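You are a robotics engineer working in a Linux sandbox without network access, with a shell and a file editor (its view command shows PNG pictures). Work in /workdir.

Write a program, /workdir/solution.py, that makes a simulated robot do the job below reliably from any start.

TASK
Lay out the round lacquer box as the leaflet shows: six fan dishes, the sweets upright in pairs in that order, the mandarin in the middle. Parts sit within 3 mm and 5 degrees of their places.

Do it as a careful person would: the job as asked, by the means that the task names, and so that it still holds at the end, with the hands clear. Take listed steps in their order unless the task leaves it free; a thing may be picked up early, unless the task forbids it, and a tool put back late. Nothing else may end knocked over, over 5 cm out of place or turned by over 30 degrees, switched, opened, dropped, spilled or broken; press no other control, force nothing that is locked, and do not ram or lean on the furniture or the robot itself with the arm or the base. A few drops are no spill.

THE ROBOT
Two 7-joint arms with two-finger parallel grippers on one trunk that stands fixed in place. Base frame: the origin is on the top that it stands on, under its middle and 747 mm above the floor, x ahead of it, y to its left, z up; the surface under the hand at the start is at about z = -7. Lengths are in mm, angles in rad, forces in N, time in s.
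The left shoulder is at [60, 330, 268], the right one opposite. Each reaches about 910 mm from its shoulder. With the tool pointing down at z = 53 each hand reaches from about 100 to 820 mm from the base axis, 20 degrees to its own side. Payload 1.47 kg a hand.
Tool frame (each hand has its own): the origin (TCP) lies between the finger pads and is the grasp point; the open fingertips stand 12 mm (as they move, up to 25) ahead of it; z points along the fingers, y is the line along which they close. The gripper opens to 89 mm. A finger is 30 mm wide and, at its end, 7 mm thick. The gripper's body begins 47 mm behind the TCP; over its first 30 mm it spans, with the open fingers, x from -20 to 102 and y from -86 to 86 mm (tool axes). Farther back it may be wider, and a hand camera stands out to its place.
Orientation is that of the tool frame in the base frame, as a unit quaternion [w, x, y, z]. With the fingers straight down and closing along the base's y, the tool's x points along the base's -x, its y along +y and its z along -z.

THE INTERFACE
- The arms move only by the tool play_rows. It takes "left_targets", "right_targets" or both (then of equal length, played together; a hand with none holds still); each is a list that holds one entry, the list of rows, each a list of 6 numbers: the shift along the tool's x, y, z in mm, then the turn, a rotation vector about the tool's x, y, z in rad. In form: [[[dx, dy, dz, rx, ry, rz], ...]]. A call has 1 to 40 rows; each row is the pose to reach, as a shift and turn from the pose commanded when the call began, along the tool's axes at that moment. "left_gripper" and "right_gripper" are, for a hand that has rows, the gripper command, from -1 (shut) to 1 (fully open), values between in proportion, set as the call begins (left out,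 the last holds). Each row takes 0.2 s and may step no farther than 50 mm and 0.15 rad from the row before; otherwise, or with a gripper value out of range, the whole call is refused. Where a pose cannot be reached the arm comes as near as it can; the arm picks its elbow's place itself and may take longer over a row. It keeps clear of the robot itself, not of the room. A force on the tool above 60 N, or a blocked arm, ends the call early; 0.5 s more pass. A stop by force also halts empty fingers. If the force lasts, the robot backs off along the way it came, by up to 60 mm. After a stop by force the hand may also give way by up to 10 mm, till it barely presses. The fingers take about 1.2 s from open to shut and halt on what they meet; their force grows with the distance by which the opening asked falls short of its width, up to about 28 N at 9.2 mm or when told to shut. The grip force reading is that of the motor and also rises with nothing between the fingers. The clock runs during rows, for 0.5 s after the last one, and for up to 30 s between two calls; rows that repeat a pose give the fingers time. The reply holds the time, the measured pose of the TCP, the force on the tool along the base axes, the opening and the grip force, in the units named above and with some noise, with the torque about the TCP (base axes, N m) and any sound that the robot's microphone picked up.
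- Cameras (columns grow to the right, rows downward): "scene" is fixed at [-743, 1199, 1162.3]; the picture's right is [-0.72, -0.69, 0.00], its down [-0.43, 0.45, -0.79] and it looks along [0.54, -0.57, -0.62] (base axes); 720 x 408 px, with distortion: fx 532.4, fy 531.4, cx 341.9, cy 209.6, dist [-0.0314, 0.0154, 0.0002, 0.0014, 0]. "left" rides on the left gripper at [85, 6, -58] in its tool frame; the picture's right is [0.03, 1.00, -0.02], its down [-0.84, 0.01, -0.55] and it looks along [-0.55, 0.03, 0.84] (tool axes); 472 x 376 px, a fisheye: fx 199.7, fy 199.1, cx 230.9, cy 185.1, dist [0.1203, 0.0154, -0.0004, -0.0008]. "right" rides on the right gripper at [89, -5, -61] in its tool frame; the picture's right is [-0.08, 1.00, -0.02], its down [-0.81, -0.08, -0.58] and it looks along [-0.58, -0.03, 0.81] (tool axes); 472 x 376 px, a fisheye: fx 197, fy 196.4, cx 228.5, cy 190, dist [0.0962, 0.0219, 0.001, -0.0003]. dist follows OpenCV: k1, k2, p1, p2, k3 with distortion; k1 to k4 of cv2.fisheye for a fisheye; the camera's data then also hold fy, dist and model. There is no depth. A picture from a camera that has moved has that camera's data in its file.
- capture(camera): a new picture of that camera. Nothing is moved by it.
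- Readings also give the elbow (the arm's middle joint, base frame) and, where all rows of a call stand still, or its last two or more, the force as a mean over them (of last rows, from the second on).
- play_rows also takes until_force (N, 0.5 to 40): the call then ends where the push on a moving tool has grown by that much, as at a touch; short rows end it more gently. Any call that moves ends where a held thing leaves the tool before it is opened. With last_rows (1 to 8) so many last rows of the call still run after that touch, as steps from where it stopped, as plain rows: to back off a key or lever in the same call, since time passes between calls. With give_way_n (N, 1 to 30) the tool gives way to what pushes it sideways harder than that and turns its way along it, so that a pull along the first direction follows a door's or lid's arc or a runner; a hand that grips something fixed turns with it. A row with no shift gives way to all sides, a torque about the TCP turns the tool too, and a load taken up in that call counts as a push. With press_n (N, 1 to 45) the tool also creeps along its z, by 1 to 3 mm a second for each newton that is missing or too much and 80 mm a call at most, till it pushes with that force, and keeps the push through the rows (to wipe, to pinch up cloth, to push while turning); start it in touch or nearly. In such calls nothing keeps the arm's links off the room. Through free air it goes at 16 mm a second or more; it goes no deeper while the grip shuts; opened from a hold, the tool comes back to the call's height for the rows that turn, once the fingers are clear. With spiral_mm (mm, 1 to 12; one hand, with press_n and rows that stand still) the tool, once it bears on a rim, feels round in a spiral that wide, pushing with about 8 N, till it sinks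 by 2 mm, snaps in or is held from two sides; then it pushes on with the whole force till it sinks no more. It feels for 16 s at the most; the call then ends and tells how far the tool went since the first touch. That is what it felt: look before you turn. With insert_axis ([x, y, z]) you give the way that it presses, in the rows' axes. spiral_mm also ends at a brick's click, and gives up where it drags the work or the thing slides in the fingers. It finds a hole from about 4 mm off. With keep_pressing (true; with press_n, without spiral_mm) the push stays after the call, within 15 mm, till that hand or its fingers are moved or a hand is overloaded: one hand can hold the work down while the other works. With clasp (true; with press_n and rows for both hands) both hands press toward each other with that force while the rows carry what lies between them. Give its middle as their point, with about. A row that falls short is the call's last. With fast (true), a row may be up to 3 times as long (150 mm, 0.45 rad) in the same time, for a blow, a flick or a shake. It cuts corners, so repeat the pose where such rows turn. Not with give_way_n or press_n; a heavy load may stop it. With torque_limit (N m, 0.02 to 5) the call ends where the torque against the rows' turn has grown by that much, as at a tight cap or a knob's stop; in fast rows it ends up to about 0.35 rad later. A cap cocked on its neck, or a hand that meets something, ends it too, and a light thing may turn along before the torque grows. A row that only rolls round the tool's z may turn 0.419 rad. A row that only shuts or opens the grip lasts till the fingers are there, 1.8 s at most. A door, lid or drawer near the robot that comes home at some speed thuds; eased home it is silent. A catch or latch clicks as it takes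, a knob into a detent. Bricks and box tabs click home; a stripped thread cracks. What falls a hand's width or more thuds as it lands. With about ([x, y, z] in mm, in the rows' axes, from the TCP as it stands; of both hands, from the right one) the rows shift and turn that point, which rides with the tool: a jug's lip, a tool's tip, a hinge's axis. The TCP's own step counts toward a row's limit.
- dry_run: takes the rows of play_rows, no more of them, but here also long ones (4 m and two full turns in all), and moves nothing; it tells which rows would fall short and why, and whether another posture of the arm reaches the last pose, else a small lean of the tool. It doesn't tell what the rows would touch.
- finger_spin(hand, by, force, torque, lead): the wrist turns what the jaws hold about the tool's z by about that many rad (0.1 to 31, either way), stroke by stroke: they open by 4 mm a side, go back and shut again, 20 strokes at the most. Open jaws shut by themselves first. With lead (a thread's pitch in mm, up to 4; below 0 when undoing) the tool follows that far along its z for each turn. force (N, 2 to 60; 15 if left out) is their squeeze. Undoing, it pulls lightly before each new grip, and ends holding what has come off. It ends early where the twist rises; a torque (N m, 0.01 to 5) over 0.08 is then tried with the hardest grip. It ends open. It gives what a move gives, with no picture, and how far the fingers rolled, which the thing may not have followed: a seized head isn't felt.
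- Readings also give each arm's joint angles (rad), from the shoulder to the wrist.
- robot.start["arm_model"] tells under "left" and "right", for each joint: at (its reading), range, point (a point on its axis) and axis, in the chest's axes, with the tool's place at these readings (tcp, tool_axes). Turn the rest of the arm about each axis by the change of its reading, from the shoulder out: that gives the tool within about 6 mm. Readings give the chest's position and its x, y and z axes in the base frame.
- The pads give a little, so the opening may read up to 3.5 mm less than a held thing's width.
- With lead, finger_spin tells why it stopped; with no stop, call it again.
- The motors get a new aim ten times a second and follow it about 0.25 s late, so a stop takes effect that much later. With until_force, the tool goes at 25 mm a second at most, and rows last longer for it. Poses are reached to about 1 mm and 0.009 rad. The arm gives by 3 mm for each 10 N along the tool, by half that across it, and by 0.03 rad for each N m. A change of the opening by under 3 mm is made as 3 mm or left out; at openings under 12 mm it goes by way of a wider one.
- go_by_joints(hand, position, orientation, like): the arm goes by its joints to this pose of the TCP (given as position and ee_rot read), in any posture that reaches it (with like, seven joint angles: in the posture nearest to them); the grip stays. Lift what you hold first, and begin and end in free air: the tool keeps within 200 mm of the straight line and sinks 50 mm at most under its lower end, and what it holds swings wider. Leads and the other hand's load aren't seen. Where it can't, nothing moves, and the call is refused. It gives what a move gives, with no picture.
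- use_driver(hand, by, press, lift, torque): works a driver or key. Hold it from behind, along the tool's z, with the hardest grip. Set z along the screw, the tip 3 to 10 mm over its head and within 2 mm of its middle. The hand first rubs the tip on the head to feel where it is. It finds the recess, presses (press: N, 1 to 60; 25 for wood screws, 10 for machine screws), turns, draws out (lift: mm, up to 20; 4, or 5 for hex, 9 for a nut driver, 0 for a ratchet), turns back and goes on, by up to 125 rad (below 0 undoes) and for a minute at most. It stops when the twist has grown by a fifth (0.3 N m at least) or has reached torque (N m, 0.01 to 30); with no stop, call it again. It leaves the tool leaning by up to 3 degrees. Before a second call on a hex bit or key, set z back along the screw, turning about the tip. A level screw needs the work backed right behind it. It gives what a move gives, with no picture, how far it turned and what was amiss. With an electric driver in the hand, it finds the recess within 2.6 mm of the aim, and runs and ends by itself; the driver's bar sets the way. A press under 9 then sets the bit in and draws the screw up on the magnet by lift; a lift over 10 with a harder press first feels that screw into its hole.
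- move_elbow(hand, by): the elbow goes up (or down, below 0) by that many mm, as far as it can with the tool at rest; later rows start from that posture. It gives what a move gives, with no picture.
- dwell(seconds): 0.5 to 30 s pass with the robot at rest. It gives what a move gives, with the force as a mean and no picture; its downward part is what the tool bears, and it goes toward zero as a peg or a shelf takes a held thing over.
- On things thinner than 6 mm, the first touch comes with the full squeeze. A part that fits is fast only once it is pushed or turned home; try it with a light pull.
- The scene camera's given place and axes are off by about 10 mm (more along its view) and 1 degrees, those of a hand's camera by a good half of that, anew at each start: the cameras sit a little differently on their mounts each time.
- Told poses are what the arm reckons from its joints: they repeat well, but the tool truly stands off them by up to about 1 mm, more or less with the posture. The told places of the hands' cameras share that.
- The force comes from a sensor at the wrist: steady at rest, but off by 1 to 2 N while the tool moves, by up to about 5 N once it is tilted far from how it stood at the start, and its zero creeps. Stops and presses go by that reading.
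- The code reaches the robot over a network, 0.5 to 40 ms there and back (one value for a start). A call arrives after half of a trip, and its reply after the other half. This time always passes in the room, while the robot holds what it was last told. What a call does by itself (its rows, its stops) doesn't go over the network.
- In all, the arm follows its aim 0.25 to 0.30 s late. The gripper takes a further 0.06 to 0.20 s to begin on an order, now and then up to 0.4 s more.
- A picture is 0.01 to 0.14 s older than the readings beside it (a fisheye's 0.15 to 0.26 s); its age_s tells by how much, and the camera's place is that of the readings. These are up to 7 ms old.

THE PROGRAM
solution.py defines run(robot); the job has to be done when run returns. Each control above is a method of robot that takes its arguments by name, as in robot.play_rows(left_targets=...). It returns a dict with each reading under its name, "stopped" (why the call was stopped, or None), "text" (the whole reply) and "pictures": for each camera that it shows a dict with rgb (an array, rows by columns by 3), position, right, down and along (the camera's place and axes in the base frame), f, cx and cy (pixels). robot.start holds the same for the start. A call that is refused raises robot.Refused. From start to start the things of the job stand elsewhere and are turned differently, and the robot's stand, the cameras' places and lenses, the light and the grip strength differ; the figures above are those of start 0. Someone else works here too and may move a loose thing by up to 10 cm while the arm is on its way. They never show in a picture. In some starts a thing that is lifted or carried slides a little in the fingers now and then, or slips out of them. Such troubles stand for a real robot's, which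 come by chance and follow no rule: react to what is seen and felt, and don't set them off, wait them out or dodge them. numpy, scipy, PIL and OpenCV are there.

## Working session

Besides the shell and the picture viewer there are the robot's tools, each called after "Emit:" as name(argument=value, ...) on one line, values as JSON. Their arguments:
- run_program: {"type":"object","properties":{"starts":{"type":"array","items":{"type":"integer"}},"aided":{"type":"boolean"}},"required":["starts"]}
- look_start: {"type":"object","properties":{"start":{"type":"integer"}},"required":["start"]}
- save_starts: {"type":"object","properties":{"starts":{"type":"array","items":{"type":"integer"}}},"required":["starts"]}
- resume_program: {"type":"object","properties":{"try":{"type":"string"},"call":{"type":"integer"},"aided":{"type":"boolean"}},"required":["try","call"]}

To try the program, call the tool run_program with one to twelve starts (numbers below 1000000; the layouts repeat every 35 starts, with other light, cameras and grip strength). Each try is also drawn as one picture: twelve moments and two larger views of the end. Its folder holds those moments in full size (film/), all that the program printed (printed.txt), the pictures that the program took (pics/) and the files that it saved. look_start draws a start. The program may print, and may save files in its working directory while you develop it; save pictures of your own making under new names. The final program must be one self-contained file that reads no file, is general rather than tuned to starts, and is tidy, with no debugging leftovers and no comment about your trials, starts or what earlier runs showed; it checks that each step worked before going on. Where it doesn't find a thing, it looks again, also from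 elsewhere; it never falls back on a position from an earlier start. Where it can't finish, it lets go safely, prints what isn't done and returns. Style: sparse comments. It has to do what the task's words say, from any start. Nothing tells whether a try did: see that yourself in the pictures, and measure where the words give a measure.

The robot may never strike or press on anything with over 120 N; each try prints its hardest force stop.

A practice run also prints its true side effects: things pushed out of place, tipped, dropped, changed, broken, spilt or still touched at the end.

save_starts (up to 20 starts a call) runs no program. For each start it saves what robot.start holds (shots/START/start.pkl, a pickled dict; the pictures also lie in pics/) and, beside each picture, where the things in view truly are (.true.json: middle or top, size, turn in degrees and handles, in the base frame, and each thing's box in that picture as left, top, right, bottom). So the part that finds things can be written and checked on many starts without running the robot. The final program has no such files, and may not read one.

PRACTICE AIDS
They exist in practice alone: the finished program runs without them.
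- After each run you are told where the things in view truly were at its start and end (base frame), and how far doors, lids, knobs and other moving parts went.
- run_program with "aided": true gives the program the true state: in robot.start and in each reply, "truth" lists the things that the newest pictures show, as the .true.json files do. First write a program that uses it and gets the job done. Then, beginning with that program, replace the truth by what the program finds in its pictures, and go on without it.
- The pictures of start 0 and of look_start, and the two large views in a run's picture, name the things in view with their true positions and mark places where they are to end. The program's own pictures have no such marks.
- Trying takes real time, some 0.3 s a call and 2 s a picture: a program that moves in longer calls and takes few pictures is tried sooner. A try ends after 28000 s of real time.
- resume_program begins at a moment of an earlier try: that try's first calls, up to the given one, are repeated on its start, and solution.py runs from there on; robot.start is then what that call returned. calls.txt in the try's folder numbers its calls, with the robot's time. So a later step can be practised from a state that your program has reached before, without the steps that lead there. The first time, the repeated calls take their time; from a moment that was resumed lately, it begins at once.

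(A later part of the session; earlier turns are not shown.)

Emit:
run_program(starts=[1003,1006,173,176,171,200,205,198,201,208,182,184], aided=true)

```text
start 1003: the program ran to its end; ended at 2005 s after 1288 calls; force stops 0; side effects: none; picture: runs/046_start1003/film.png
truly, at the start (base frame, mm): round lacquer box middle [310.0, -271.0, 5.0], turned -6.0 degrees; fan dish middle [249.0, -60.0, 6.0], turned -73.0 degrees; fan dish middle [146.0, 49.0, 6.0], turned -153.0 degrees; fan dish middle [341.0, -93.0, 6.0], turned -78.0 degrees; fan dish middle [272.0, 79.0, 6.0], turned -90.0 degrees; fan dish middle [470.0, 1.0, 6.0], turned -69.0 degrees; fan dish middle [507.0, 124.0, 6.0], turned -10.0 degrees; sesame ball middle [277.0, -565.0, 12.0], turned -44.0 degrees; sesame ball middle [306.0, -501.0, 12.0], turned -86.0 degrees; green tea ball middle [312.0, -632.0, 12.0], turned 174.0 degrees; green tea ball middle [362.0, -626.0, 12.0], turned 59.0 degrees; cocoa cookie middle [355.0, -490.0, 7.0], turned -132.0 degrees; cocoa cookie middle [131.0, -634.0, 7.0], turned -20.0 degrees; rose coconut ball middle [138.0, -560.0, 12.0], turned -115.0 degrees; rose coconut ball middle [233.0, -571.0, 12.0], turned -46.0 degrees; almond cookie middle [125.0, -490.0, 7.0], turned -2.0 degrees
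truly, at the end (base frame, mm): round lacquer box middle [311.0, -270.0, 5.0], turned -6.0 degrees; fan dish middle [359.0, -206.0, 14.0], turned -36.0 degrees; fan dish middle [233.0, -262.0, 14.0], turned 85.0 degrees; fan dish middle [390.0, -279.0, 14.0], turned -96.0 degrees; fan dish middle [344.0, -342.0, 14.0], turned -156.0 degrees; fan dish middle [265.0, -334.0, 14.0], turned 143.0 degrees; fan dish middle [279.0, -198.0, 14.0], turned 24.0 degrees; sesame ball middle [328.0, -353.0, 21.0], turned -79.0 degrees; sesame ball middle [363.0, -338.0, 21.0], turned -56.0 degrees; green tea ball middle [392.0, -298.0, 21.0], turned 142.0 degrees; green tea ball middle [396.0, -261.0, 21.0], turned 118.0 degrees; cocoa cookie middle [345.0, -192.0, 16.0], turned -75.0 degrees; cocoa cookie middle [376.0, -214.0, 16.0], turned 103.0 degrees; rose coconut ball middle [260.0, -202.0, 21.0], turned -105.0 degrees; rose coconut ball middle [295.0, -187.0, 21.0], turned 22.0 degrees; almond cookie middle [228.0, -280.0, 16.0], turned -107.0 degrees
stopped in row 10 (left hand): the held thing left the tool; the commanded pose is now the measured one
the dish does not go into its place
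the arm fell short
stopped in row 11 (right hand): the held thing left the tool; the commanded pose is now the measured one
stopped in row 7 (right hand): the held thing left the tool; the commanded pose is now the measured one
d 0.8/1.0 0.8/1.0 0.7/1.7 1.3/0.1 0.8/0.4 0.3/0.4 s 0.3/0.9 0.7/1.0 g 0.2/0.9 0.4/1.6 c 0.4/1.1 0.9/0.9 r 0.9/0.3 0.3/0.3 a 0.6 0.5/1.2 t 0.7 0.3 m 0.8
calls 1289 pics 186 real 1808 s, robot 1700 s

start 1006: the program ran to its end; ended at 1757 s after 1112 calls; force stops 0; side effects: none; picture: runs/046_start1006/film.png
truly, at the start (base frame, mm): round lacquer box middle [327.0, -298.0, 0.0], turned -97.0 degrees; fan dish middle [209.0, -72.0, 2.0], turned -74.0 degrees; fan dish middle [243.0, 151.0, 2.0], turned 73.0 degrees; fan dish middle [339.0, -65.0, 2.0], turned -89.0 degrees; fan dish middle [380.0, 67.0, 2.0], turned -75.0 degrees; fan dish middle [425.0, -126.0, 2.0], turned -91.0 degrees; fan dish middle [533.0, -7.0, 2.0], turned 110.0 degrees; sesame ball middle [240.0, -589.0, 8.0], turned -100.0 degrees; sesame ball middle [186.0, -563.0, 8.0], turned -98.0 degrees; green tea ball middle [118.0, -582.0, 8.0], turned -44.0 degrees; green tea ball middle [159.0, -498.0, 8.0], turned 33.0 degrees; cocoa cookie middle [71.0, -570.0, 3.0], turned -23.0 degrees; cocoa cookie middle [212.0, -508.0, 3.0], turned -21.0 degrees; rose coconut ball middle [265.0, -528.0, 8.0], turned 88.0 degrees; rose coconut ball middle [263.0, -470.0, 8.0], turned -96.0 degrees; almond cookie middle [143.0, -428.0, 3.0], turned 112.0 degrees
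truly, at the end (base frame, mm): round lacquer box middle [331.0, -298.0, 0.0], turned -97.0 degrees; fan dish middle [400.0, -268.0, 10.0], turned -67.0 degrees; fan dish middle [271.0, -253.0, 10.0], turned 54.0 degrees; fan dish middle [392.0, -343.0, 10.0], turned -126.0 degrees; fan dish middle [340.0, -224.0, 10.0], turned -6.0 degrees; fan dish middle [323.0, -374.0, 10.0], turned 174.0 degrees; fan dish middle [262.0, -328.0, 10.0], turned 113.0 degrees; sesame ball middle [341.0, -379.0, 16.0], turned -35.0 degrees; sesame ball middle [305.0, -375.0, 16.0], turned -92.0 degrees; green tea ball middle [385.0, -359.0, 16.0], turned -72.0 degrees; green tea ball middle [406.0, -331.0, 16.0], turned 104.0 degrees; cocoa cookie middle [412.0, -283.0, 11.0], turned 33.0 degrees; cocoa cookie middle [397.0, -250.0, 11.0], turned -47.0 degrees; rose coconut ball middle [323.0, -218.0, 16.0], turned -111.0 degrees; rose coconut ball middle [358.0, -221.0, 16.0], turned -48.0 degrees; almond cookie middle [256.0, -266.0, 11.0], turned -62.0 degrees
the dish does not go into its place
d 1.0/1.5 0.4/0.8 0.5/0.8 0.5/1.2 0.3/0.8 0.3/0.8 s 0.6/1.9 0.9/1.5 g 1.1/2.2 0.4/0.6 c 0.6/1.1 0.1/0.1 r 0.3/1.0 0.7/1.2 a 0.8 1.5/1.3 t 0.6 0.3 m 0.5
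calls 1113 pics 156 real 1690 s, robot 1570 s

start 173: the program ran to its end; ended at 1616 s after 1034 calls; force stops 0; side effects: none; picture: runs/046_start173/film.png
truly, at the start (base frame, mm): round lacquer box middle [311.0, -32.0, 9.0], turned -81.0 degrees; fan dish middle [124.0, 93.0, 10.0], turned 78.0 degrees; fan dish middle [216.0, 247.0, 10.0], turned 71.0 degrees; fan dish middle [133.0, -63.0, 10.0], turned -112.0 degrees; fan dish middle [336.0, 296.0, 10.0], turned -88.0 degrees; fan dish middle [430.0, 173.0, 10.0], turned 77.0 degrees; fan dish middle [565.0, 333.0, 10.0], turned 149.0 degrees; sesame ball middle [351.0, -202.0, 17.0], turned 40.0 degrees; sesame ball middle [292.0, -228.0, 17.0], turned 135.0 degrees; green tea ball middle [156.0, -201.0, 17.0], turned 68.0 degrees; green tea ball middle [278.0, -334.0, 17.0], turned -32.0 degrees; cocoa cookie middle [238.0, -314.0, 12.0], turned -48.0 degrees; cocoa cookie middle [150.0, -280.0, 12.0], turned -2.0 degrees; rose coconut ball middle [290.0, -291.0, 17.0], turned -121.0 degrees; rose coconut ball middle [341.0, -352.0, 17.0], turned 152.0 degrees; almond cookie middle [184.0, -322.0, 12.0], turned 116.0 degrees
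truly, at the end (base frame, mm): round lacquer box middle [310.0, -32.0, 9.0], turned -82.0 degrees; fan dish middle [235.0, -2.0, 18.0], turned 69.0 degrees; fan dish middle [321.0, -111.0, 18.0], turned -172.0 degrees; fan dish middle [386.0, -61.0, 18.0], turned -111.0 degrees; fan dish middle [375.0, 18.0, 18.0], turned -52.0 degrees; fan dish middle [246.0, -81.0, 18.0], turned 128.0 degrees; fan dish middle [299.0, 49.0, 18.0], turned 8.0 degrees; sesame ball middle [341.0, -113.0, 25.0], turned 53.0 degrees; sesame ball middle [302.0, -118.0, 25.0], turned 138.0 degrees; green tea ball middle [397.0, -45.0, 25.0], turned 35.0 degrees; green tea ball middle [382.0, -81.0, 25.0], turned 84.0 degrees; cocoa cookie middle [389.0, 5.0, 20.0], turned -30.0 degrees; cocoa cookie middle [365.0, 36.0, 20.0], turned -36.0 degrees; rose coconut ball middle [317.0, 56.0, 25.0], turned -119.0 degrees; rose coconut ball middle [279.0, 51.0, 25.0], turned 88.0 degrees; almond cookie middle [225.0, -16.0, 20.0], turned 174.0 degrees
the dish does not go into its place
d 0.5/1.8 1.4/1.6 0.6/0.8 0.5/0.4 1.5/0.8 0.6/1.2 s 0.7/1.4 1.1/1.0 g 0.6/1.3 0.7/0.8 c 0.7/0.5 0.5/0.3 r 0.8/0.9 1.4/1.2 a 1.1 0.7/2.8 t 0.6 0.4 m 0.8
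calls 1035 pics 141 real 1669 s, robot 1547 s

start 176: the program ran to its end; ended at 1602 s after 1009 calls; force stops 0; side effects: none; picture: runs/046_start176/film.png
truly, at the start (base frame, mm): round lacquer box middle [287.0, -109.0, 7.0], turned -91.0 degrees; fan dish middle [140.0, 151.0, 8.0], turned 140.0 degrees; fan dish middle [202.0, 342.0, 8.0], turned -119.0 degrees; fan dish middle [321.0, 169.0, 8.0], turned -80.0 degrees; fan dish middle [327.0, 291.0, 8.0], turned -179.0 degrees; fan dish middle [427.0, 169.0, 8.0], turned -81.0 degrees; fan dish middle [575.0, 186.0, 8.0], turned 92.0 degrees; sesame ball middle [250.0, -357.0, 15.0], turned 77.0 degrees; sesame ball middle [366.0, -380.0, 15.0], turned 112.0 degrees; green tea ball middle [148.0, -422.0, 15.0], turned -80.0 degrees; green tea ball middle [298.0, -328.0, 15.0], turned 157.0 degrees; cocoa cookie middle [365.0, -321.0, 10.0], turned -64.0 degrees; cocoa cookie middle [231.0, -310.0, 10.0], turned -56.0 degrees; rose coconut ball middle [316.0, -369.0, 15.0], turned -43.0 degrees; rose coconut ball middle [171.0, -363.0, 15.0], turned 175.0 degrees; almond cookie middle [182.0, -305.0, 10.0], turned -169.0 degrees
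truly, at the end (base frame, mm): round lacquer box middle [237.0, -90.0, 7.0], turned -92.0 degrees; fan dish middle [163.0, -131.0, 17.0], turned 118.0 degrees; fan dish middle [239.0, -6.0, 17.0], turned -1.0 degrees; fan dish middle [311.0, -50.0, 17.0], turned -62.0 degrees; fan dish middle [310.0, -134.0, 17.0], turned -121.0 degrees; fan dish middle [235.0, -175.0, 17.0], turned 179.0 degrees; fan dish middle [166.0, -46.0, 17.0], turned 59.0 degrees; sesame ball middle [215.0, -177.0, 24.0], turned 155.0 degrees; sesame ball middle [254.0, -178.0, 24.0], turned 145.0 degrees; green tea ball middle [323.0, -119.0, 24.0], turned 78.0 degrees; green tea ball middle [302.0, -153.0, 24.0], turned 151.0 degrees; cocoa cookie middle [305.0, -32.0, 18.0], turned -9.0 degrees; cocoa cookie middle [324.0, -66.0, 18.0], turned -2.0 degrees; rose coconut ball middle [260.0, -4.0, 24.0], turned 24.0 degrees; rose coconut ball middle [220.0, -2.0, 24.0], turned -141.0 degrees; almond cookie middle [174.0, -28.0, 18.0], turned -79.0 degrees
the box has been moved
d 0.7/1.4 0.6/1.9 0.2/0.6 0.9/1.0 0.9/0.6 1.2/1.6 s 0.8/1.4 0.5/0.8 g 0.9/1.4 0.5/0.7 c 0.6/0.7 1.4/1.3 r 1.2/1.4 1.1/0.8 a 1.3/2.1 1.1 t 0.3 1.2 m 0.6
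calls 1010 pics 151 real 1511 s, robot 1407 s

start 171: the program ran to its end; ended at 1365 s after 874 calls; force stops 0; side effects: none; picture: runs/046_start171/film.png
truly, at the start (base frame, mm): round lacquer box middle [342.0, -33.0, 4.0], turned 99.0 degrees; fan dish middle [223.0, 207.0, 5.0], turned 14.0 degrees; fan dish middle [270.0, 406.0, 5.0], turned 13.0 degrees; fan dish middle [380.0, 175.0, 5.0], turned -102.0 degrees; fan dish middle [414.0, 303.0, 5.0], turned -90.0 degrees; fan dish middle [483.0, 176.0, 5.0], turned -107.0 degrees; fan dish middle [661.0, 238.0, 5.0], turned 99.0 degrees; sesame ball middle [338.0, -325.0, 12.0], turned -24.0 degrees; sesame ball middle [258.0, -330.0, 12.0], turned -69.0 degrees; green tea ball middle [208.0, -251.0, 12.0], turned 113.0 degrees; green tea ball middle [357.0, -403.0, 12.0], turned 167.0 degrees; cocoa cookie middle [310.0, -382.0, 7.0], turned -91.0 degrees; cocoa cookie middle [415.0, -344.0, 7.0], turned -120.0 degrees; rose coconut ball middle [170.0, -327.0, 12.0], turned -116.0 degrees; rose coconut ball middle [280.0, -224.0, 12.0], turned -13.0 degrees; almond cookie middle [221.0, -182.0, 7.0], turned 122.0 degrees
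truly, at the end (base frame, mm): round lacquer box middle [342.0, -33.0, 4.0], turned 99.0 degrees; fan dish middle [330.0, 47.0, 14.0], turned 9.0 degrees; fan dish middle [280.0, -85.0, 14.0], turned 129.0 degrees; fan dish middle [417.0, -63.0, 14.0], turned -111.0 degrees; fan dish middle [405.0, 18.0, 14.0], turned -50.0 degrees; fan dish middle [355.0, -113.0, 14.0], turned -171.0 degrees; fan dish middle [267.0, -4.0, 14.0], turned 69.0 degrees; sesame ball middle [375.0, -114.0, 20.0], turned 14.0 degrees; sesame ball middle [337.0, -120.0, 20.0], turned 178.0 degrees; green tea ball middle [428.0, -46.0, 20.0], turned 27.0 degrees; green tea ball middle [414.0, -82.0, 20.0], turned 178.0 degrees; cocoa cookie middle [420.0, 5.0, 15.0], turned -17.0 degrees; cocoa cookie middle [395.0, 35.0, 15.0], turned 29.0 degrees; rose coconut ball middle [311.0, 48.0, 20.0], turned -135.0 degrees; rose coconut ball middle [348.0, 54.0, 20.0], turned 37.0 degrees; almond cookie middle [272.0, 16.0, 15.0], turned 29.0 degrees
d 0.4/0.5 1.5/1.1 0.5/0.4 0.9/0.7 0.9/0.4 0.4/1.4 s 1.1/1.1 1.2/0.7 g 0.4/0.4 0.4/0.9 c 0.4/0.1 0.5/0.6 r 0.7/0.4 1.2/1.6 a 1.6/2.0 1.0 t 0.9 1.3 m 0.8
calls 875 pics 123 real 1357 s, robot 1258 s

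start 200: the program ran to its end; ended at 1674 s after 1045 calls; force stops 0; side effects: none; picture: runs/046_start200/film.png
truly, at the start (base frame, mm): round lacquer box middle [338.0, -68.0, 6.0], turned -88.0 degrees; fan dish middle [169.0, 154.0, 7.0], turned -17.0 degrees; fan dish middle [192.0, 318.0, 7.0], turned -86.0 degrees; fan dish middle [363.0, 200.0, 7.0], turned -100.0 degrees; fan dish middle [351.0, 313.0, 7.0], turned 87.0 degrees; fan dish middle [483.0, 200.0, 7.0], turned -78.0 degrees; fan dish middle [523.0, 359.0, 7.0], turned 16.0 degrees; sesame ball middle [174.0, -305.0, 14.0], turned 113.0 degrees; sesame ball middle [376.0, -388.0, 14.0], turned -11.0 degrees; green tea ball middle [246.0, -351.0, 14.0], turned -92.0 degrees; green tea ball middle [285.0, -248.0, 14.0], turned 48.0 degrees; cocoa cookie middle [300.0, -379.0, 9.0], turned 14.0 degrees; cocoa cookie middle [358.0, -439.0, 9.0], turned 137.0 degrees; rose coconut ball middle [396.0, -338.0, 14.0], turned 121.0 degrees; rose coconut ball middle [348.0, -277.0, 14.0], turned -177.0 degrees; almond cookie middle [196.0, -269.0, 9.0], turned -36.0 degrees
truly, at the end (base frame, mm): round lacquer box middle [339.0, -68.0, 6.0], turned -88.0 degrees; fan dish middle [404.0, -27.0, 15.0], turned -59.0 degrees; fan dish middle [342.0, -146.0, 15.0], turned -177.0 degrees; fan dish middle [407.0, -105.0, 15.0], turned -118.0 degrees; fan dish middle [271.0, -31.0, 15.0], turned 61.0 degrees; fan dish middle [272.0, -109.0, 15.0], turned 122.0 degrees; fan dish middle [337.0, 9.0, 15.0], turned 2.0 degrees; sesame ball middle [360.0, -149.0, 22.0], turned 121.0 degrees; sesame ball middle [323.0, -150.0, 22.0], turned 2.0 degrees; green tea ball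 middle [419.0, -91.0, 22.0], turned -51.0 degrees; green tea ball middle [402.0, -122.0, 22.0], turned 62.0 degrees; cocoa cookie middle [398.0, -10.0, 17.0], turned -63.0 degrees; cocoa cookie middle [417.0, -41.0, 17.0], turned 133.0 degrees; rose coconut ball middle [318.0, 13.0, 22.0], turned 76.0 degrees; rose coconut ball middle [355.0, 14.0, 22.0], turned 142.0 degrees; almond cookie middle [276.0, -13.0, 17.0], turned 46.0 degrees
stopped in row 5 (left hand): the held thing left the tool; the commanded pose is now the measured one
the dish does not go into its place
d 1.2/0.6 1.1/0.8 1.5/0.8 0.4/0.9 0.3/0.8 0.8/1.2 s 0.9/0.1 1.2/0.7 g 0.6/0.7 0.9/1.5 c 0.2/0.9 0.7/1.0 r 0.2/0.1 0.8/0.7 a 1.0/0.3 0.8 t 1.4 1.0 m 1.2
calls 1046 pics 151 real 1633 s, robot 1499 s

start 205: the program ran to its end; ended at 1950 s after 1247 calls; force stops 0; side effects: none; picture: runs/046_start205/film.png
truly, at the start (base frame, mm): round lacquer box middle [240.0, -434.0, -1.0], turned -94.0 degrees; fan dish middle [193.0, -220.0, 1.0], turned 162.0 degrees; fan dish middle [123.0, -70.0, 1.0], turned 39.0 degrees; fan dish middle [341.0, -240.0, 1.0], turned -95.0 degrees; fan dish middle [402.0, -73.0, 1.0], turned -72.0 degrees; fan dish middle [441.0, -179.0, 1.0], turned -89.0 degrees; fan dish middle [602.0, -102.0, 1.0], turned 53.0 degrees; sesame ball middle [247.0, -636.0, 7.0], turned 82.0 degrees; sesame ball middle [190.0, -687.0, 7.0], turned -46.0 degrees; green tea ball middle [335.0, -755.0, 7.0], turned -132.0 degrees; green tea ball middle [359.0, -633.0, 7.0], turned 130.0 degrees; cocoa cookie middle [264.0, -696.0, 2.0], turned 158.0 degrees; cocoa cookie middle [211.0, -775.0, 2.0], turned 44.0 degrees; rose coconut ball middle [308.0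, -690.0, 7.0], turned 134.0 degrees; rose coconut ball middle [305.0, -624.0, 7.0], turned -180.0 degrees; almond cookie middle [377.0, -675.0, 2.0], turned -136.0 degrees
truly, at the end (base frame, mm): round lacquer box middle [232.0, -434.0, -1.0], turned 78.0 degrees; fan dish middle [216.0, -506.0, 8.0], turned 168.0 degrees; fan dish middle [286.0, -483.0, 8.0], turned -132.0 degrees; fan dish middle [163.0, -457.0, 8.0], turned 109.0 degrees; fan dish middle [247.0, -363.0, 8.0], turned -12.0 degrees; fan dish middle [177.0, -386.0, 8.0], turned 48.0 degrees; fan dish middle [301.0, -411.0, 8.0], turned -72.0 degrees; sesame ball middle [230.0, -356.0, 14.0], turned 120.0 degrees; sesame ball middle [264.0, -363.0, 14.0], turned 64.0 degrees; green tea ball middle [187.0, -371.0, 14.0], turned 11.0 degrees; green tea ball middle [165.0, -397.0, 14.0], turned 124.0 degrees; cocoa cookie middle [154.0, -442.0, 9.0], turned -91.0 degrees; cocoa cookie middle [165.0, -475.0, 9.0], turned 151.0 degrees; rose coconut ball middle [198.0, -505.0, 14.0], turned 14.0 degrees; rose coconut ball middle [232.0, -512.0, 14.0], turned -73.0 degrees; almond cookie middle [301.0, -473.0, 9.0], turned -151.0 degrees
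the arm fell short
the arm fell short
the arm fell short
the arm fell short
the arm fell short
the arm fell short
Giving up: a mandarin could not be placed
Not done: green tea ball, 1 of 2 not in place
Not done: rose coconut ball, 1 of 2 not in place
Not done: mandarin, 1 of 1 not in place
d 0.8/0.2 1.1/1.2 0.5/0.6 0.7/1.2 1.4/0.3 1.2/0.6 s 2.1/1.1 2.2/0.7 g 0.6/1.1 4.6/1.7 c 1.8/1.2 1.8/0.7 r 4.0/0.9 0.4/1.4 a 1.1 1.4/1.2 t 0.9 0.7 m -
calls 1248 pics 198 real 1891 s, robot 1744 s

start 198: the program ran to its end; ended at 1670 s after 1089 calls; force stops 0; side effects: none; picture: runs/046_start198/film.png
truly, at the start (base frame, mm): round lacquer box middle [310.0, -271.0, 5.0], turned -6.0 degrees; fan dish middle [249.0, -60.0, 6.0], turned -73.0 degrees; fan dish middle [146.0, 49.0, 6.0], turned -153.0 degrees; fan dish middle [341.0, -93.0, 6.0], turned -78.0 degrees; fan dish middle [272.0, 79.0, 6.0], turned -90.0 degrees; fan dish middle [470.0, 1.0, 6.0], turned -69.0 degrees; fan dish middle [507.0, 123.0, 6.0], turned -10.0 degrees; sesame ball middle [277.0, -565.0, 12.0], turned -44.0 degrees; sesame ball middle [306.0, -501.0, 12.0], turned -86.0 degrees; green tea ball middle [312.0, -632.0, 12.0], turned 174.0 degrees; green tea ball middle [362.0, -626.0, 12.0], turned 59.0 degrees; cocoa cookie middle [355.0, -490.0, 7.0], turned -132.0 degrees; cocoa cookie middle [131.0, -634.0, 7.0], turned -20.0 degrees; rose coconut ball middle [138.0, -560.0, 12.0], turned -115.0 degrees; rose coconut ball middle [233.0, -571.0, 12.0], turned -46.0 degrees; almond cookie middle [125.0, -490.0, 7.0], turned -2.0 degrees
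truly, at the end (base frame, mm): round lacquer box middle [310.0, -271.0, 5.0], turned -6.0 degrees; fan dish middle [357.0, -207.0, 14.0], turned -36.0 degrees; fan dish middle [232.0, -263.0, 14.0], turned 84.0 degrees; fan dish middle [390.0, -279.0, 14.0], turned -95.0 degrees; fan dish middle [343.0, -344.0, 14.0], turned -155.0 degrees; fan dish middle [264.0, -335.0, 14.0], turned 143.0 degrees; fan dish middle [278.0, -199.0, 14.0], turned 25.0 degrees; sesame ball middle [328.0, -355.0, 21.0], turned -85.0 degrees; sesame ball middle [362.0, -340.0, 21.0], turned -125.0 degrees; cocoa cookie middle [375.0, -215.0, 16.0], turned 122.0 degrees; cocoa cookie middle [343.0, -193.0, 16.0], turned -66.0 degrees; rose coconut ball middle [293.0, -187.0, 21.0], turned -94.0 degrees; rose coconut ball middle [259.0, -202.0, 21.0], turned -55.0 degrees; almond cookie middle [226.0, -279.0, 16.0], turned -84.0 degrees; almond cookie middle [230.0, -244.0, 16.0], turned -75.0 degrees; taro swirl puff middle [246.0, -327.0, 21.0], turned 117.0 degrees
the sesame ball is not where it was
the almond cookie has not arrived
d 0.8/0.9 0.6/1.1 0.2/0.4 0.6/0.6 0.3/1.0 0.5/0.7 s 0.5/1.7 1.3/1.0 g 0.2/0.8 0.6/0.5 c 1.0/0.5 0.4/0.7 r 0.8/0.7 1.3/0.9 a 0.5 1.6/2.5 t 0.3 0.7 m 1.2
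calls 1090 pics 161 real 1655 s, robot 1522 s

start 201: the program ran to its end; ended at 1495 s after 961 calls; force stops 0; side effects: none; picture: runs/046_start201/film.png
truly, at the start (base frame, mm): round lacquer box middle [327.0, -298.0, 0.0], turned -97.0 degrees; fan dish middle [209.0, -72.0, 2.0], turned -74.0 degrees; fan dish middle [243.0, 151.0, 2.0], turned 73.0 degrees; fan dish middle [339.0, -65.0, 2.0], turned -89.0 degrees; fan dish middle [380.0, 67.0, 2.0], turned -75.0 degrees; fan dish middle [425.0, -126.0, 2.0], turned -91.0 degrees; fan dish middle [533.0, -7.0, 2.0], turned 110.0 degrees; sesame ball middle [240.0, -589.0, 8.0], turned -100.0 degrees; sesame ball middle [186.0, -563.0, 8.0], turned -98.0 degrees; green tea ball middle [118.0, -582.0, 8.0], turned -44.0 degrees; green tea ball middle [159.0, -498.0, 8.0], turned 33.0 degrees; cocoa cookie middle [71.0, -570.0, 3.0], turned -23.0 degrees; cocoa cookie middle [212.0, -508.0, 3.0], turned -21.0 degrees; rose coconut ball middle [265.0, -528.0, 8.0], turned 88.0 degrees; rose coconut ball middle [263.0, -470.0, 8.0], turned -96.0 degrees; almond cookie middle [143.0, -428.0, 3.0], turned 112.0 degrees
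truly, at the end (base frame, mm): round lacquer box middle [327.0, -298.0, 0.0], turned -97.0 degrees; fan dish middle [397.0, -268.0, 10.0], turned -67.0 degrees; fan dish middle [267.0, -253.0, 10.0], turned 53.0 degrees; fan dish middle [388.0, -343.0, 10.0], turned -127.0 degrees; fan dish middle [336.0, -224.0, 10.0], turned -7.0 degrees; fan dish middle [319.0, -373.0, 10.0], turned 173.0 degrees; fan dish middle [257.0, -328.0, 10.0], turned 113.0 degrees; sesame ball middle [300.0, -374.0, 16.0], turned -164.0 degrees; sesame ball middle [335.0, -378.0, 16.0], turned -137.0 degrees; green tea ball middle [380.0, -360.0, 16.0], turned -71.0 degrees; green tea ball middle [402.0, -331.0, 16.0], turned 92.0 degrees; cocoa cookie middle [393.0, -251.0, 11.0], turned -136.0 degrees; cocoa cookie middle [408.0, -283.0, 11.0], turned 34.0 degrees; rose coconut ball middle [354.0, -222.0, 16.0], turned 52.0 degrees; rose coconut ball middle [318.0, -217.0, 16.0], turned -91.0 degrees; almond cookie middle [253.0, -265.0, 11.0], turned -62.0 degrees
d 0.6/1.3 0.4/0.8 0.4/0.4 1.2/1.3 1.0/0.8 0.5/0.4 s 0.4/1.1 0.4/1.2 g 1.0/0.7 0.6/0.5 c 0.8/1.1 0.7/0.9 r 0.3/1.1 1.0/0.5 a 0.7 0.4/0.5 t 0.8 0.2 m 0.2
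calls 962 pics 129 real 1514 s, robot 1381 s

start 208: the program ran to its end; ended at 1572 s after 1028 calls; force stops 0; side effects: none; picture: runs/046_start208/film.png
truly, at the start (base frame, mm): round lacquer box middle [311.0, -32.0, 9.0], turned -81.0 degrees; fan dish middle [124.0, 93.0, 10.0], turned 78.0 degrees; fan dish middle [216.0, 247.0, 10.0], turned 71.0 degrees; fan dish middle [133.0, -63.0, 10.0], turned -112.0 degrees; fan dish middle [336.0, 296.0, 10.0], turned -88.0 degrees; fan dish middle [430.0, 173.0, 10.0], turned 77.0 degrees; fan dish middle [565.0, 333.0, 10.0], turned 149.0 degrees; sesame ball middle [351.0, -202.0, 17.0], turned 40.0 degrees; sesame ball middle [292.0, -228.0, 17.0], turned 135.0 degrees; green tea ball middle [156.0, -201.0, 17.0], turned 68.0 degrees; green tea ball middle [278.0, -334.0, 17.0], turned -32.0 degrees; cocoa cookie middle [238.0, -314.0, 12.0], turned -48.0 degrees; cocoa cookie middle [150.0, -280.0, 12.0], turned -2.0 degrees; rose coconut ball middle [290.0, -291.0, 17.0], turned -121.0 degrees; rose coconut ball middle [341.0, -352.0, 17.0], turned 152.0 degrees; almond cookie middle [184.0, -322.0, 12.0], turned 116.0 degrees
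truly, at the end (base frame, mm): round lacquer box middle [311.0, -32.0, 9.0], turned -81.0 degrees; fan dish middle [235.0, -2.0, 18.0], turned 68.0 degrees; fan dish middle [375.0, 18.0, 18.0], turned -51.0 degrees; fan dish middle [388.0, -61.0, 18.0], turned -111.0 degrees; fan dish middle [324.0, -112.0, 18.0], turned -171.0 degrees; fan dish middle [300.0, 49.0, 18.0], turned 9.0 degrees; fan dish middle [247.0, -83.0, 18.0], turned 129.0 degrees; sesame ball middle [305.0, -119.0, 25.0], turned 28.0 degrees; sesame ball middle [344.0, -114.0, 25.0], turned 157.0 degrees; green tea ball middle [398.0, -44.0, 25.0], turned 36.0 degrees; green tea ball middle [385.0, -80.0, 25.0], turned 84.0 degrees; cocoa cookie middle [391.0, 4.0, 20.0], turned 18.0 degrees; cocoa cookie middle [366.0, 36.0, 20.0], turned -59.0 degrees; rose coconut ball middle [318.0, 55.0, 25.0], turned -67.0 degrees; rose coconut ball middle [279.0, 49.0, 25.0], turned 68.0 degrees; almond cookie middle [240.0, 19.0, 20.0], turned -151.0 degrees
the dish is not squarely in the fingers
d 1.2/0.4 1.3/1.1 0.9/1.4 0.8/1.8 0.4/0.9 0.4/0.8 s 0.5/0.3 1.1/0.9 g 1.4/1.7 1.2/0.4 c 1.3/2.7 0.4/1.5 r 0.5/0.9 0.3/0.8 a 1.4/2.6 0.4 t 0.7 0.4 m 0.3
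calls 1029 pics 153 real 1539 s, robot 1419 s

start 182: the program ran to its end; ended at 1474 s after 949 calls; force stops 0; side effects: none; picture: runs/046_start182/film.png
truly, at the start (base frame, mm): round lacquer box middle [361.0, -30.0, 0.0], turned 180.0 degrees; fan dish middle [154.0, 73.0, 2.0], turned 96.0 degrees; fan dish middle [106.0, 196.0, 2.0], turned -59.0 degrees; fan dish middle [288.0, 186.0, 2.0], turned -99.0 degrees; fan dish middle [588.0, 322.0, 2.0], turned 132.0 degrees; fan dish middle [425.0, 223.0, 2.0], turned -77.0 degrees; fan dish middle [459.0, 418.0, 2.0], turned -169.0 degrees; sesame ball middle [199.0, -307.0, 8.0], turned 123.0 degrees; sesame ball middle [438.0, -291.0, 8.0], turned -102.0 degrees; green tea ball middle [242.0, -346.0, 8.0], turned 19.0 degrees; green tea ball middle [259.0, -301.0, 8.0], turned -134.0 degrees; cocoa cookie middle [295.0, -364.0, 3.0], turned 118.0 degrees; cocoa cookie middle [405.0, -327.0, 3.0], turned -121.0 degrees; rose coconut ball middle [255.0, -242.0, 8.0], turned 160.0 degrees; rose coconut ball middle [215.0, -216.0, 8.0], turned -38.0 degrees; almond cookie middle [366.0, -228.0, 3.0], turned 18.0 degrees
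truly, at the end (base frame, mm): round lacquer box middle [362.0, -29.0, 0.0], turned 180.0 degrees; fan dish middle [284.0, -28.0, 10.0], turned 90.0 degrees; fan dish middle [323.0, -97.0, 10.0], turned 150.0 degrees; fan dish middle [439.0, -29.0, 10.0], turned -90.0 degrees; fan dish middle [324.0, 38.0, 10.0], turned 30.0 degrees; fan dish middle [400.0, 38.0, 10.0], turned -30.0 degrees; fan dish middle [401.0, -96.0, 10.0], turned -150.0 degrees; sesame ball middle [386.0, -110.0, 16.0], turned 178.0 degrees; sesame ball middle [419.0, -91.0, 16.0], turned 22.0 degrees; green tea ball middle [444.0, -11.0, 16.0], turned 95.0 degrees; green tea ball middle [443.0, -48.0, 16.0], turned -125.0 degrees; cocoa cookie middle [417.0, 31.0, 11.0], turned -165.0 degrees; cocoa cookie middle [386.0, 50.0, 11.0], turned -168.0 degrees; rose coconut ball middle [305.0, 33.0, 16.0], turned -154.0 degrees; rose coconut ball middle [338.0, 51.0, 16.0], turned -89.0 degrees; almond cookie middle [281.0, -10.0, 11.0], turned -18.0 degrees
the fingers met something beside the rose coconut ball
d 1.1/0.5 0.5/0.2 1.2/0.6 0.7/0.6 0.6/1.3 1.1/1.3 s 1.3/1.6 0.8/1.3 g 0.4/0.3 0.7/1.3 c 1.2/1.8 0.3/0.5 r 1.2/0.7 1.3/1.3 a 0.5/0.3 1.0 t 0.5 1.4 m 0.8
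calls 950 pics 132 real 1442 s, robot 1345 s

start 184: the program ran to its end; ended at 1677 s after 1090 calls; force stops 0; side effects: none; picture: runs/046_start184/film.png
truly, at the start (base frame, mm): round lacquer box middle [363.0, -59.0, 8.0], turned 70.0 degrees; fan dish middle [167.0, -56.0, 10.0], turned 77.0 degrees; fan dish middle [226.0, 349.0, 10.0], turned -15.0 degrees; fan dish middle [370.0, 140.0, 10.0], turned -75.0 degrees; fan dish middle [379.0, 286.0, 10.0], turned -86.0 degrees; fan dish middle [212.0, 237.0, 10.0], turned -109.0 degrees; fan dish middle [536.0, 339.0, 10.0], turned 120.0 degrees; sesame ball middle [264.0, -371.0, 16.0], turned 42.0 degrees; sesame ball middle [327.0, -322.0, 16.0], turned -149.0 degrees; green tea ball middle [174.0, -255.0, 16.0], turned -55.0 degrees; green tea ball middle [295.0, -236.0, 16.0], turned -161.0 degrees; cocoa cookie middle [328.0, -378.0, 11.0], turned -62.0 degrees; cocoa cookie middle [379.0, -352.0, 11.0], turned -124.0 degrees; rose coconut ball middle [221.0, -394.0, 16.0], turned 7.0 degrees; rose coconut ball middle [235.0, -266.0, 16.0], turned 152.0 degrees; almond cookie middle [196.0, -316.0, 11.0], turned -163.0 degrees
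truly, at the end (base frame, mm): round lacquer box middle [363.0, -59.0, 8.0], turned 70.0 degrees; fan dish middle [291.0, -72.0, 17.0], turned 101.0 degrees; fan dish middle [337.0, -128.0, 17.0], turned 160.0 degrees; fan dish middle [436.0, -46.0, 17.0], turned -79.0 degrees; fan dish middle [388.0, 10.0, 17.0], turned -20.0 degrees; fan dish middle [410.0, -115.0, 17.0], turned -140.0 degrees; fan dish middle [316.0, -2.0, 17.0], turned 40.0 degrees; sesame ball middle [353.0, -138.0, 23.0], turned 103.0 degrees; sesame ball middle [319.0, -125.0, 23.0], turned 173.0 degrees; green tea ball middle [425.0, -107.0, 23.0], turned 52.0 degrees; green tea ball middle [399.0, -129.0, 23.0], turned -131.0 degrees; cocoa cookie middle [442.0, -62.0, 19.0], turned -35.0 degrees; cocoa cookie middle [435.0, -28.0, 19.0], turned -75.0 degrees; rose coconut ball middle [373.0, 19.0, 23.0], turned 139.0 degrees; rose coconut ball middle [406.0, 8.0, 23.0], turned -152.0 degrees; almond cookie middle [328.0, 11.0, 19.0], turned -91.0 degrees
stopped in row 5 (right hand): the held thing left the tool; the commanded pose is now the measured one
stopped in row 8 (right hand): the held thing left the tool; the commanded pose is now the measured one
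d 0.7/0.8 0.8/0.7 1.3/0.4 0.6/0.4 0.5/0.6 1.0/0.7 s 0.4/1.0 1.0/0.4 g 0.2/0.7 0.8/1.4 c 1.0/1.2 1.4/1.0 r 0.8/0.5 0.4/0.8 a 0.8 0.6/1.3 t 0.4 0.7 m 1.1
calls 1091 pics 171 real 1614 s, robot 1490 s
```

```bash
cd /workdir && grep -nE "TURN|PRINT|STOP|straighten|dry|PLAN" runs/046_start205/notes.txt | cut -c1-190 | awk 'NR<=62'
```

```text
13:100/p26  straighten [ 0.5 -0.6 -0.   2.4 -0.   1.1  0. ]
17:117/p32 PLAN dish right 0.36 [ 342.8 -241.3   34.2    4.3    0. ] (2,) [ 307.2 -401.4   41.2    5.5    0. ] [  0.    1.  -34.2] 69.68
29:140/p35 PLAN dish right 0.44 [ 442.  -180.2   34.2    4.3    0. ] (1,) [ 302.6 -475.6   41.3    4.7    0. ] [  0.    1.  -34.2] 69.68
41:163/p38 PLAN dish right 0.59 [404.5 -72.5  34.2   1.2   0. ] (0,) [ 235.5 -508.5   41.2    0.7    0. ] [  0.   -1.  -34.2] 69.68
53:186/p41 PLAN dish right 2.34 [ 599.4 -104.6   36.8    3.6    0.2] (5,) [ 175.3 -470.2   44.2    6.1    0.2] [ -3.5  -1.  -36.8] 69.68
65:213/p44  straighten [ 0.5 -0.6 -0.   2.4 -0.   1.1  0. ]
66:214/p44 PLAN dish right 5.14 [ 227.2 -219.6   37.6    1.2    0.3] (3,) [ 213.1 -369.7   44.7    5.4    0.3] [  3.7  33.5 -37.6] 18.59
78:240/p47 TURN 2.09 dish right 0.00 [ 236.6 -509.    41.2    3.9    0. ] (0,) [ 307.8 -400.3   41.2    5.5    0. ] [  0.    1.  -34.2] 69.68
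90:272/p52 PLAN dish right 2.87 [122.2 -70.   34.2   2.5   0. ] (4,) [ 234.  -505.1   41.4    0.7    0. ] [  0.   -1.  -34.2] 69.68
102:298/p55 PLAN sesam right 1.51 [ 195.1 -682.1   37.3    2.1    0. ] (0, -1) [ 310.  -404.9   43.5    2.2    0. ] [ -8.    0.  -33.4] 41.52
130:342/p60 PLAN sesam right 1.84 [ 252.4 -641.9   37.3    3.4    0. ] (0, 1) [ 303.5 -391.4   44.5    2.4    0. ] [  8.    0.  -33.4] 41.52
164:390/p65 PLAN green right 2.95 [ 361.9 -625.1   38.4    2.     0.7] (1, 1) [ 236.1 -354.8   45.6    0.3    0.7] [ -7.9   0.  -34.6] 41.52
194:435/p70 PLAN green right 3.69 [ 331.5 -762.3   38.4    5.2    0.7] (1, -1) [ 269.1 -361.4   45.2    6.     0.7] [ -7.9   0.  -34.6] 41.52
244:496/p77 TURN -2.09 dish right 2.00 [ 306.4 -398.    40.2    5.4    0. ] (0,) [ 234.3 -504.7   40.2    3.9    0. ] [  0.    1.  -34.2] 69.68
262:529/p82 PLAN cocoa right 3.07 [ 256.3 -695.5   36.5    4.1    0. ] (2, -1) [ 304.9 -402.4   43.     2.3    0. ] [ -8.    0.  -32.7] 43.35
293:573/p87 PLAN cocoa right 3.34 [ 219.6 -775.4   36.5    4.5    0. ] (2, 1) [ 298.3 -390.6   44.6    2.4    0. ] [  8.    0.  -32.7] 43.35
310:605/p90  straighten [ 0.5 -0.6 -0.   2.4 -0.   1.1  0. ]
325:620/p92 PLAN rose  right 3.29 [ 306.7 -616.4   38.4    2.2    0.7] (3, 1) [ 229.9 -357.3   45.5    0.4    0.7] [ -7.9   0.  -34.6] 41.52
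353:665/p97 PLAN rose  right 4.05 [ 307.6 -698.    38.4    5.6    0.7] (3, -1) [ 262.7 -362.8   45.3    6.     0.7] [ -7.9   0.  -34.6] 41.52
386:713/p102 TURN -2.09 dish right 2.00 [ 301.8 -398.1   41.2    5.5    0. ] (2,) [ 234.1 -506.3   41.2    3.9    0. ] [  0.    1.  -34.2] 69.68
406:746/p107 PLAN almon right 3.20 [ 374.5 -682.4   36.5    5.2    0. ] (4, 1) [ 290.8 -385.9   43.7    5.6    0. ] [ -8.    0.  -32.7] 43.35
433:790/p112 PLAN almon right 4.12 [ 260.5 -775.7   36.5    5.6    0. ] (4, -1) [ 300.5 -401.    43.9    5.5    0. ] [  8.    0.  -32.7] 43.35
466:836/p117 PLAN taro  right 4.26 [ 198.8 -643.2   38.4    6.     0.7] (5, -1) [ 255.2 -362.1   44.8    6.     0.7] [ -7.9   0.  -34.6] 41.52
482:868/p120  dry [ 238.3 -328.8  125.     4.8    0. ] left hand would fall short: row 16, 17, 18 (row 16: the arm would meet the other arm; short by 11.0 mm and 0.017 rad; no clear posture 
483:869/p120  dry [ 238.3 -328.8  100.6    1.7    0. ] left hand would fall short: row 15, 16 (row 15: the arm would meet the other arm; short by 15.0 mm and 0.017 rad; no clear posture reac
499:885/p122 TURN -1.31 dish right 2.00 [ 297.1 -394.5   41.2    5.5    0. ] (4,) [ 287.3 -484.1   41.2    4.5    0. ] [  0.    1.  -34.2] 69.68
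519:917/p127 PLAN taro  right 2.48 [ 385.5 -748.2   37.3    4.1    0. ] (5, 1) [ 298.8 -403.2   43.8    2.3    0. ] [  8.    0.  -33.4] 41.52
536:948/p130  straighten [ 0.5 -0.6 -0.   2.4 -0.   1.1  0. ]
628:1083/p168  straighten [ 0.5 -0.6 -0.   2.4 -0.   1.1  0. ]
694:1154/p193  dry [ -18.8 -221.8   91.3    3.9    0.3] left hand would fall short: row 9, 10, 11 (row 9: the arm would meet the other arm; short by 29.0 mm and 0.035 rad; another posture of
695:1160/p194  dry [-154.3 -263.8  100.     5.5    0. ] left hand would fall short: row 8, 9 (row 8: the arm would meet the other arm; short by 65.0 mm and 0.0 rad; another posture of the ar
696:1161/p194  dry [ -82.  -149.4   91.3    3.3    0.3] left hand would fall short: row 1, 2, 3, 4, 5, 6, 7 (row 1: the arm would meet the robot's body; short by 50.0 mm and 0.0 rad; another
697:1165/p195  dry [-180.1 -239.6  100.     4.7    0. ] left hand would fall short: row 2, 3, 4, 5 (row 2: the arm would meet the other arm; short by 14.0 mm and 0.297 rad; another posture o
698:1169/p196  dry [-180.1 -239.5  100.     3.1    0. ] left hand would fall short: row 2, 3, 4, 5 (row 2: the arm would meet the other arm; short by 15.0 mm and 0.297 rad; no clear posture 
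699:1170/p196  dry [-125.2 -188.6  100.     3.1    0. ] left hand would fall short: row 2 (row 2: the arm would meet the other arm; short by 40.0 mm and 0.332 rad; another posture of the arm
700:1171/p196  dry [-153.4 -240.9  100.     2.4    0. ] left hand would fall short: row 6, 7, 8 (row 6: the arm would meet the other arm; short by 62.0 mm and 0.087 rad; no clear posture rea
701:1175/p197  dry [-180.  -239.6  100.     1.6    0. ] left hand would fall short: row 2, 3, 4, 5 (row 2: the arm would meet the other arm; short by 5.0 mm and 0.105 rad; no clear posture r
702:1176/p197  dry [-125.1 -188.6  100.     1.6    0. ] left hand would fall short: row 2 (row 2: the arm would meet the other arm; short by 34.0 mm and 0.279 rad; another posture of the arm
704:1180/p198  STOP the arm fell short [ 0.7 -0.5  0.1]
705:1180/p198  STOP the arm fell short [ 0.7 -0.5  0.1]
706:1180/p198 PRINT Trying again: the arm fell short
707:1184/p198  STOP the arm fell short [ 0.5 -0.8  0.2]
708:1184/p198  STOP the arm fell short [ 0.5 -0.8  0.2]
709:1184/p198 PRINT Trying again: the arm fell short
710:1186/p198  STOP the arm fell short [ 0.5 -0.8  0.2]
711:1186/p198  STOP the arm fell short [ 0.5 -0.8  0.2]
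712:1186/p198 PRINT Trying again: the arm fell short
713:1188/p198  STOP the arm fell short [ 0.5 -0.8  0.2]
714:1188/p198  STOP the arm fell short [ 0.5 -0.8  0.2]
715:1188/p198 PRINT Trying again: the arm fell short
716:1190/p198  STOP the arm fell short [ 0.5 -0.8  0.2]
717:1190/p198  STOP the arm fell short [ 0.5 -0.8  0.2]
718:1190/p198 PRINT Trying again: the arm fell short
719:1192/p198  STOP the arm fell short [ 0.6 -0.8  0.2]
720:1192/p198  STOP the arm fell short [ 0.6 -0.8  0.2]
721:1192/p198 PRINT Trying again: the arm fell short
722:1194/p198  STOP the arm fell short [ 0.5 -0.8  0.1]
723:1194/p198  STOP the arm fell short [ 0.5 -0.8  0.1]
724:1194/p198 PRINT Trying again: the arm fell short
725:1196/p198  STOP the arm fell short [ 0.5 -0.8  0.2]
726:1196/p198  STOP the arm fell short [ 0.5 -0.8  0.2]
727:1196/p198 PRINT Trying again: the arm fell short
```

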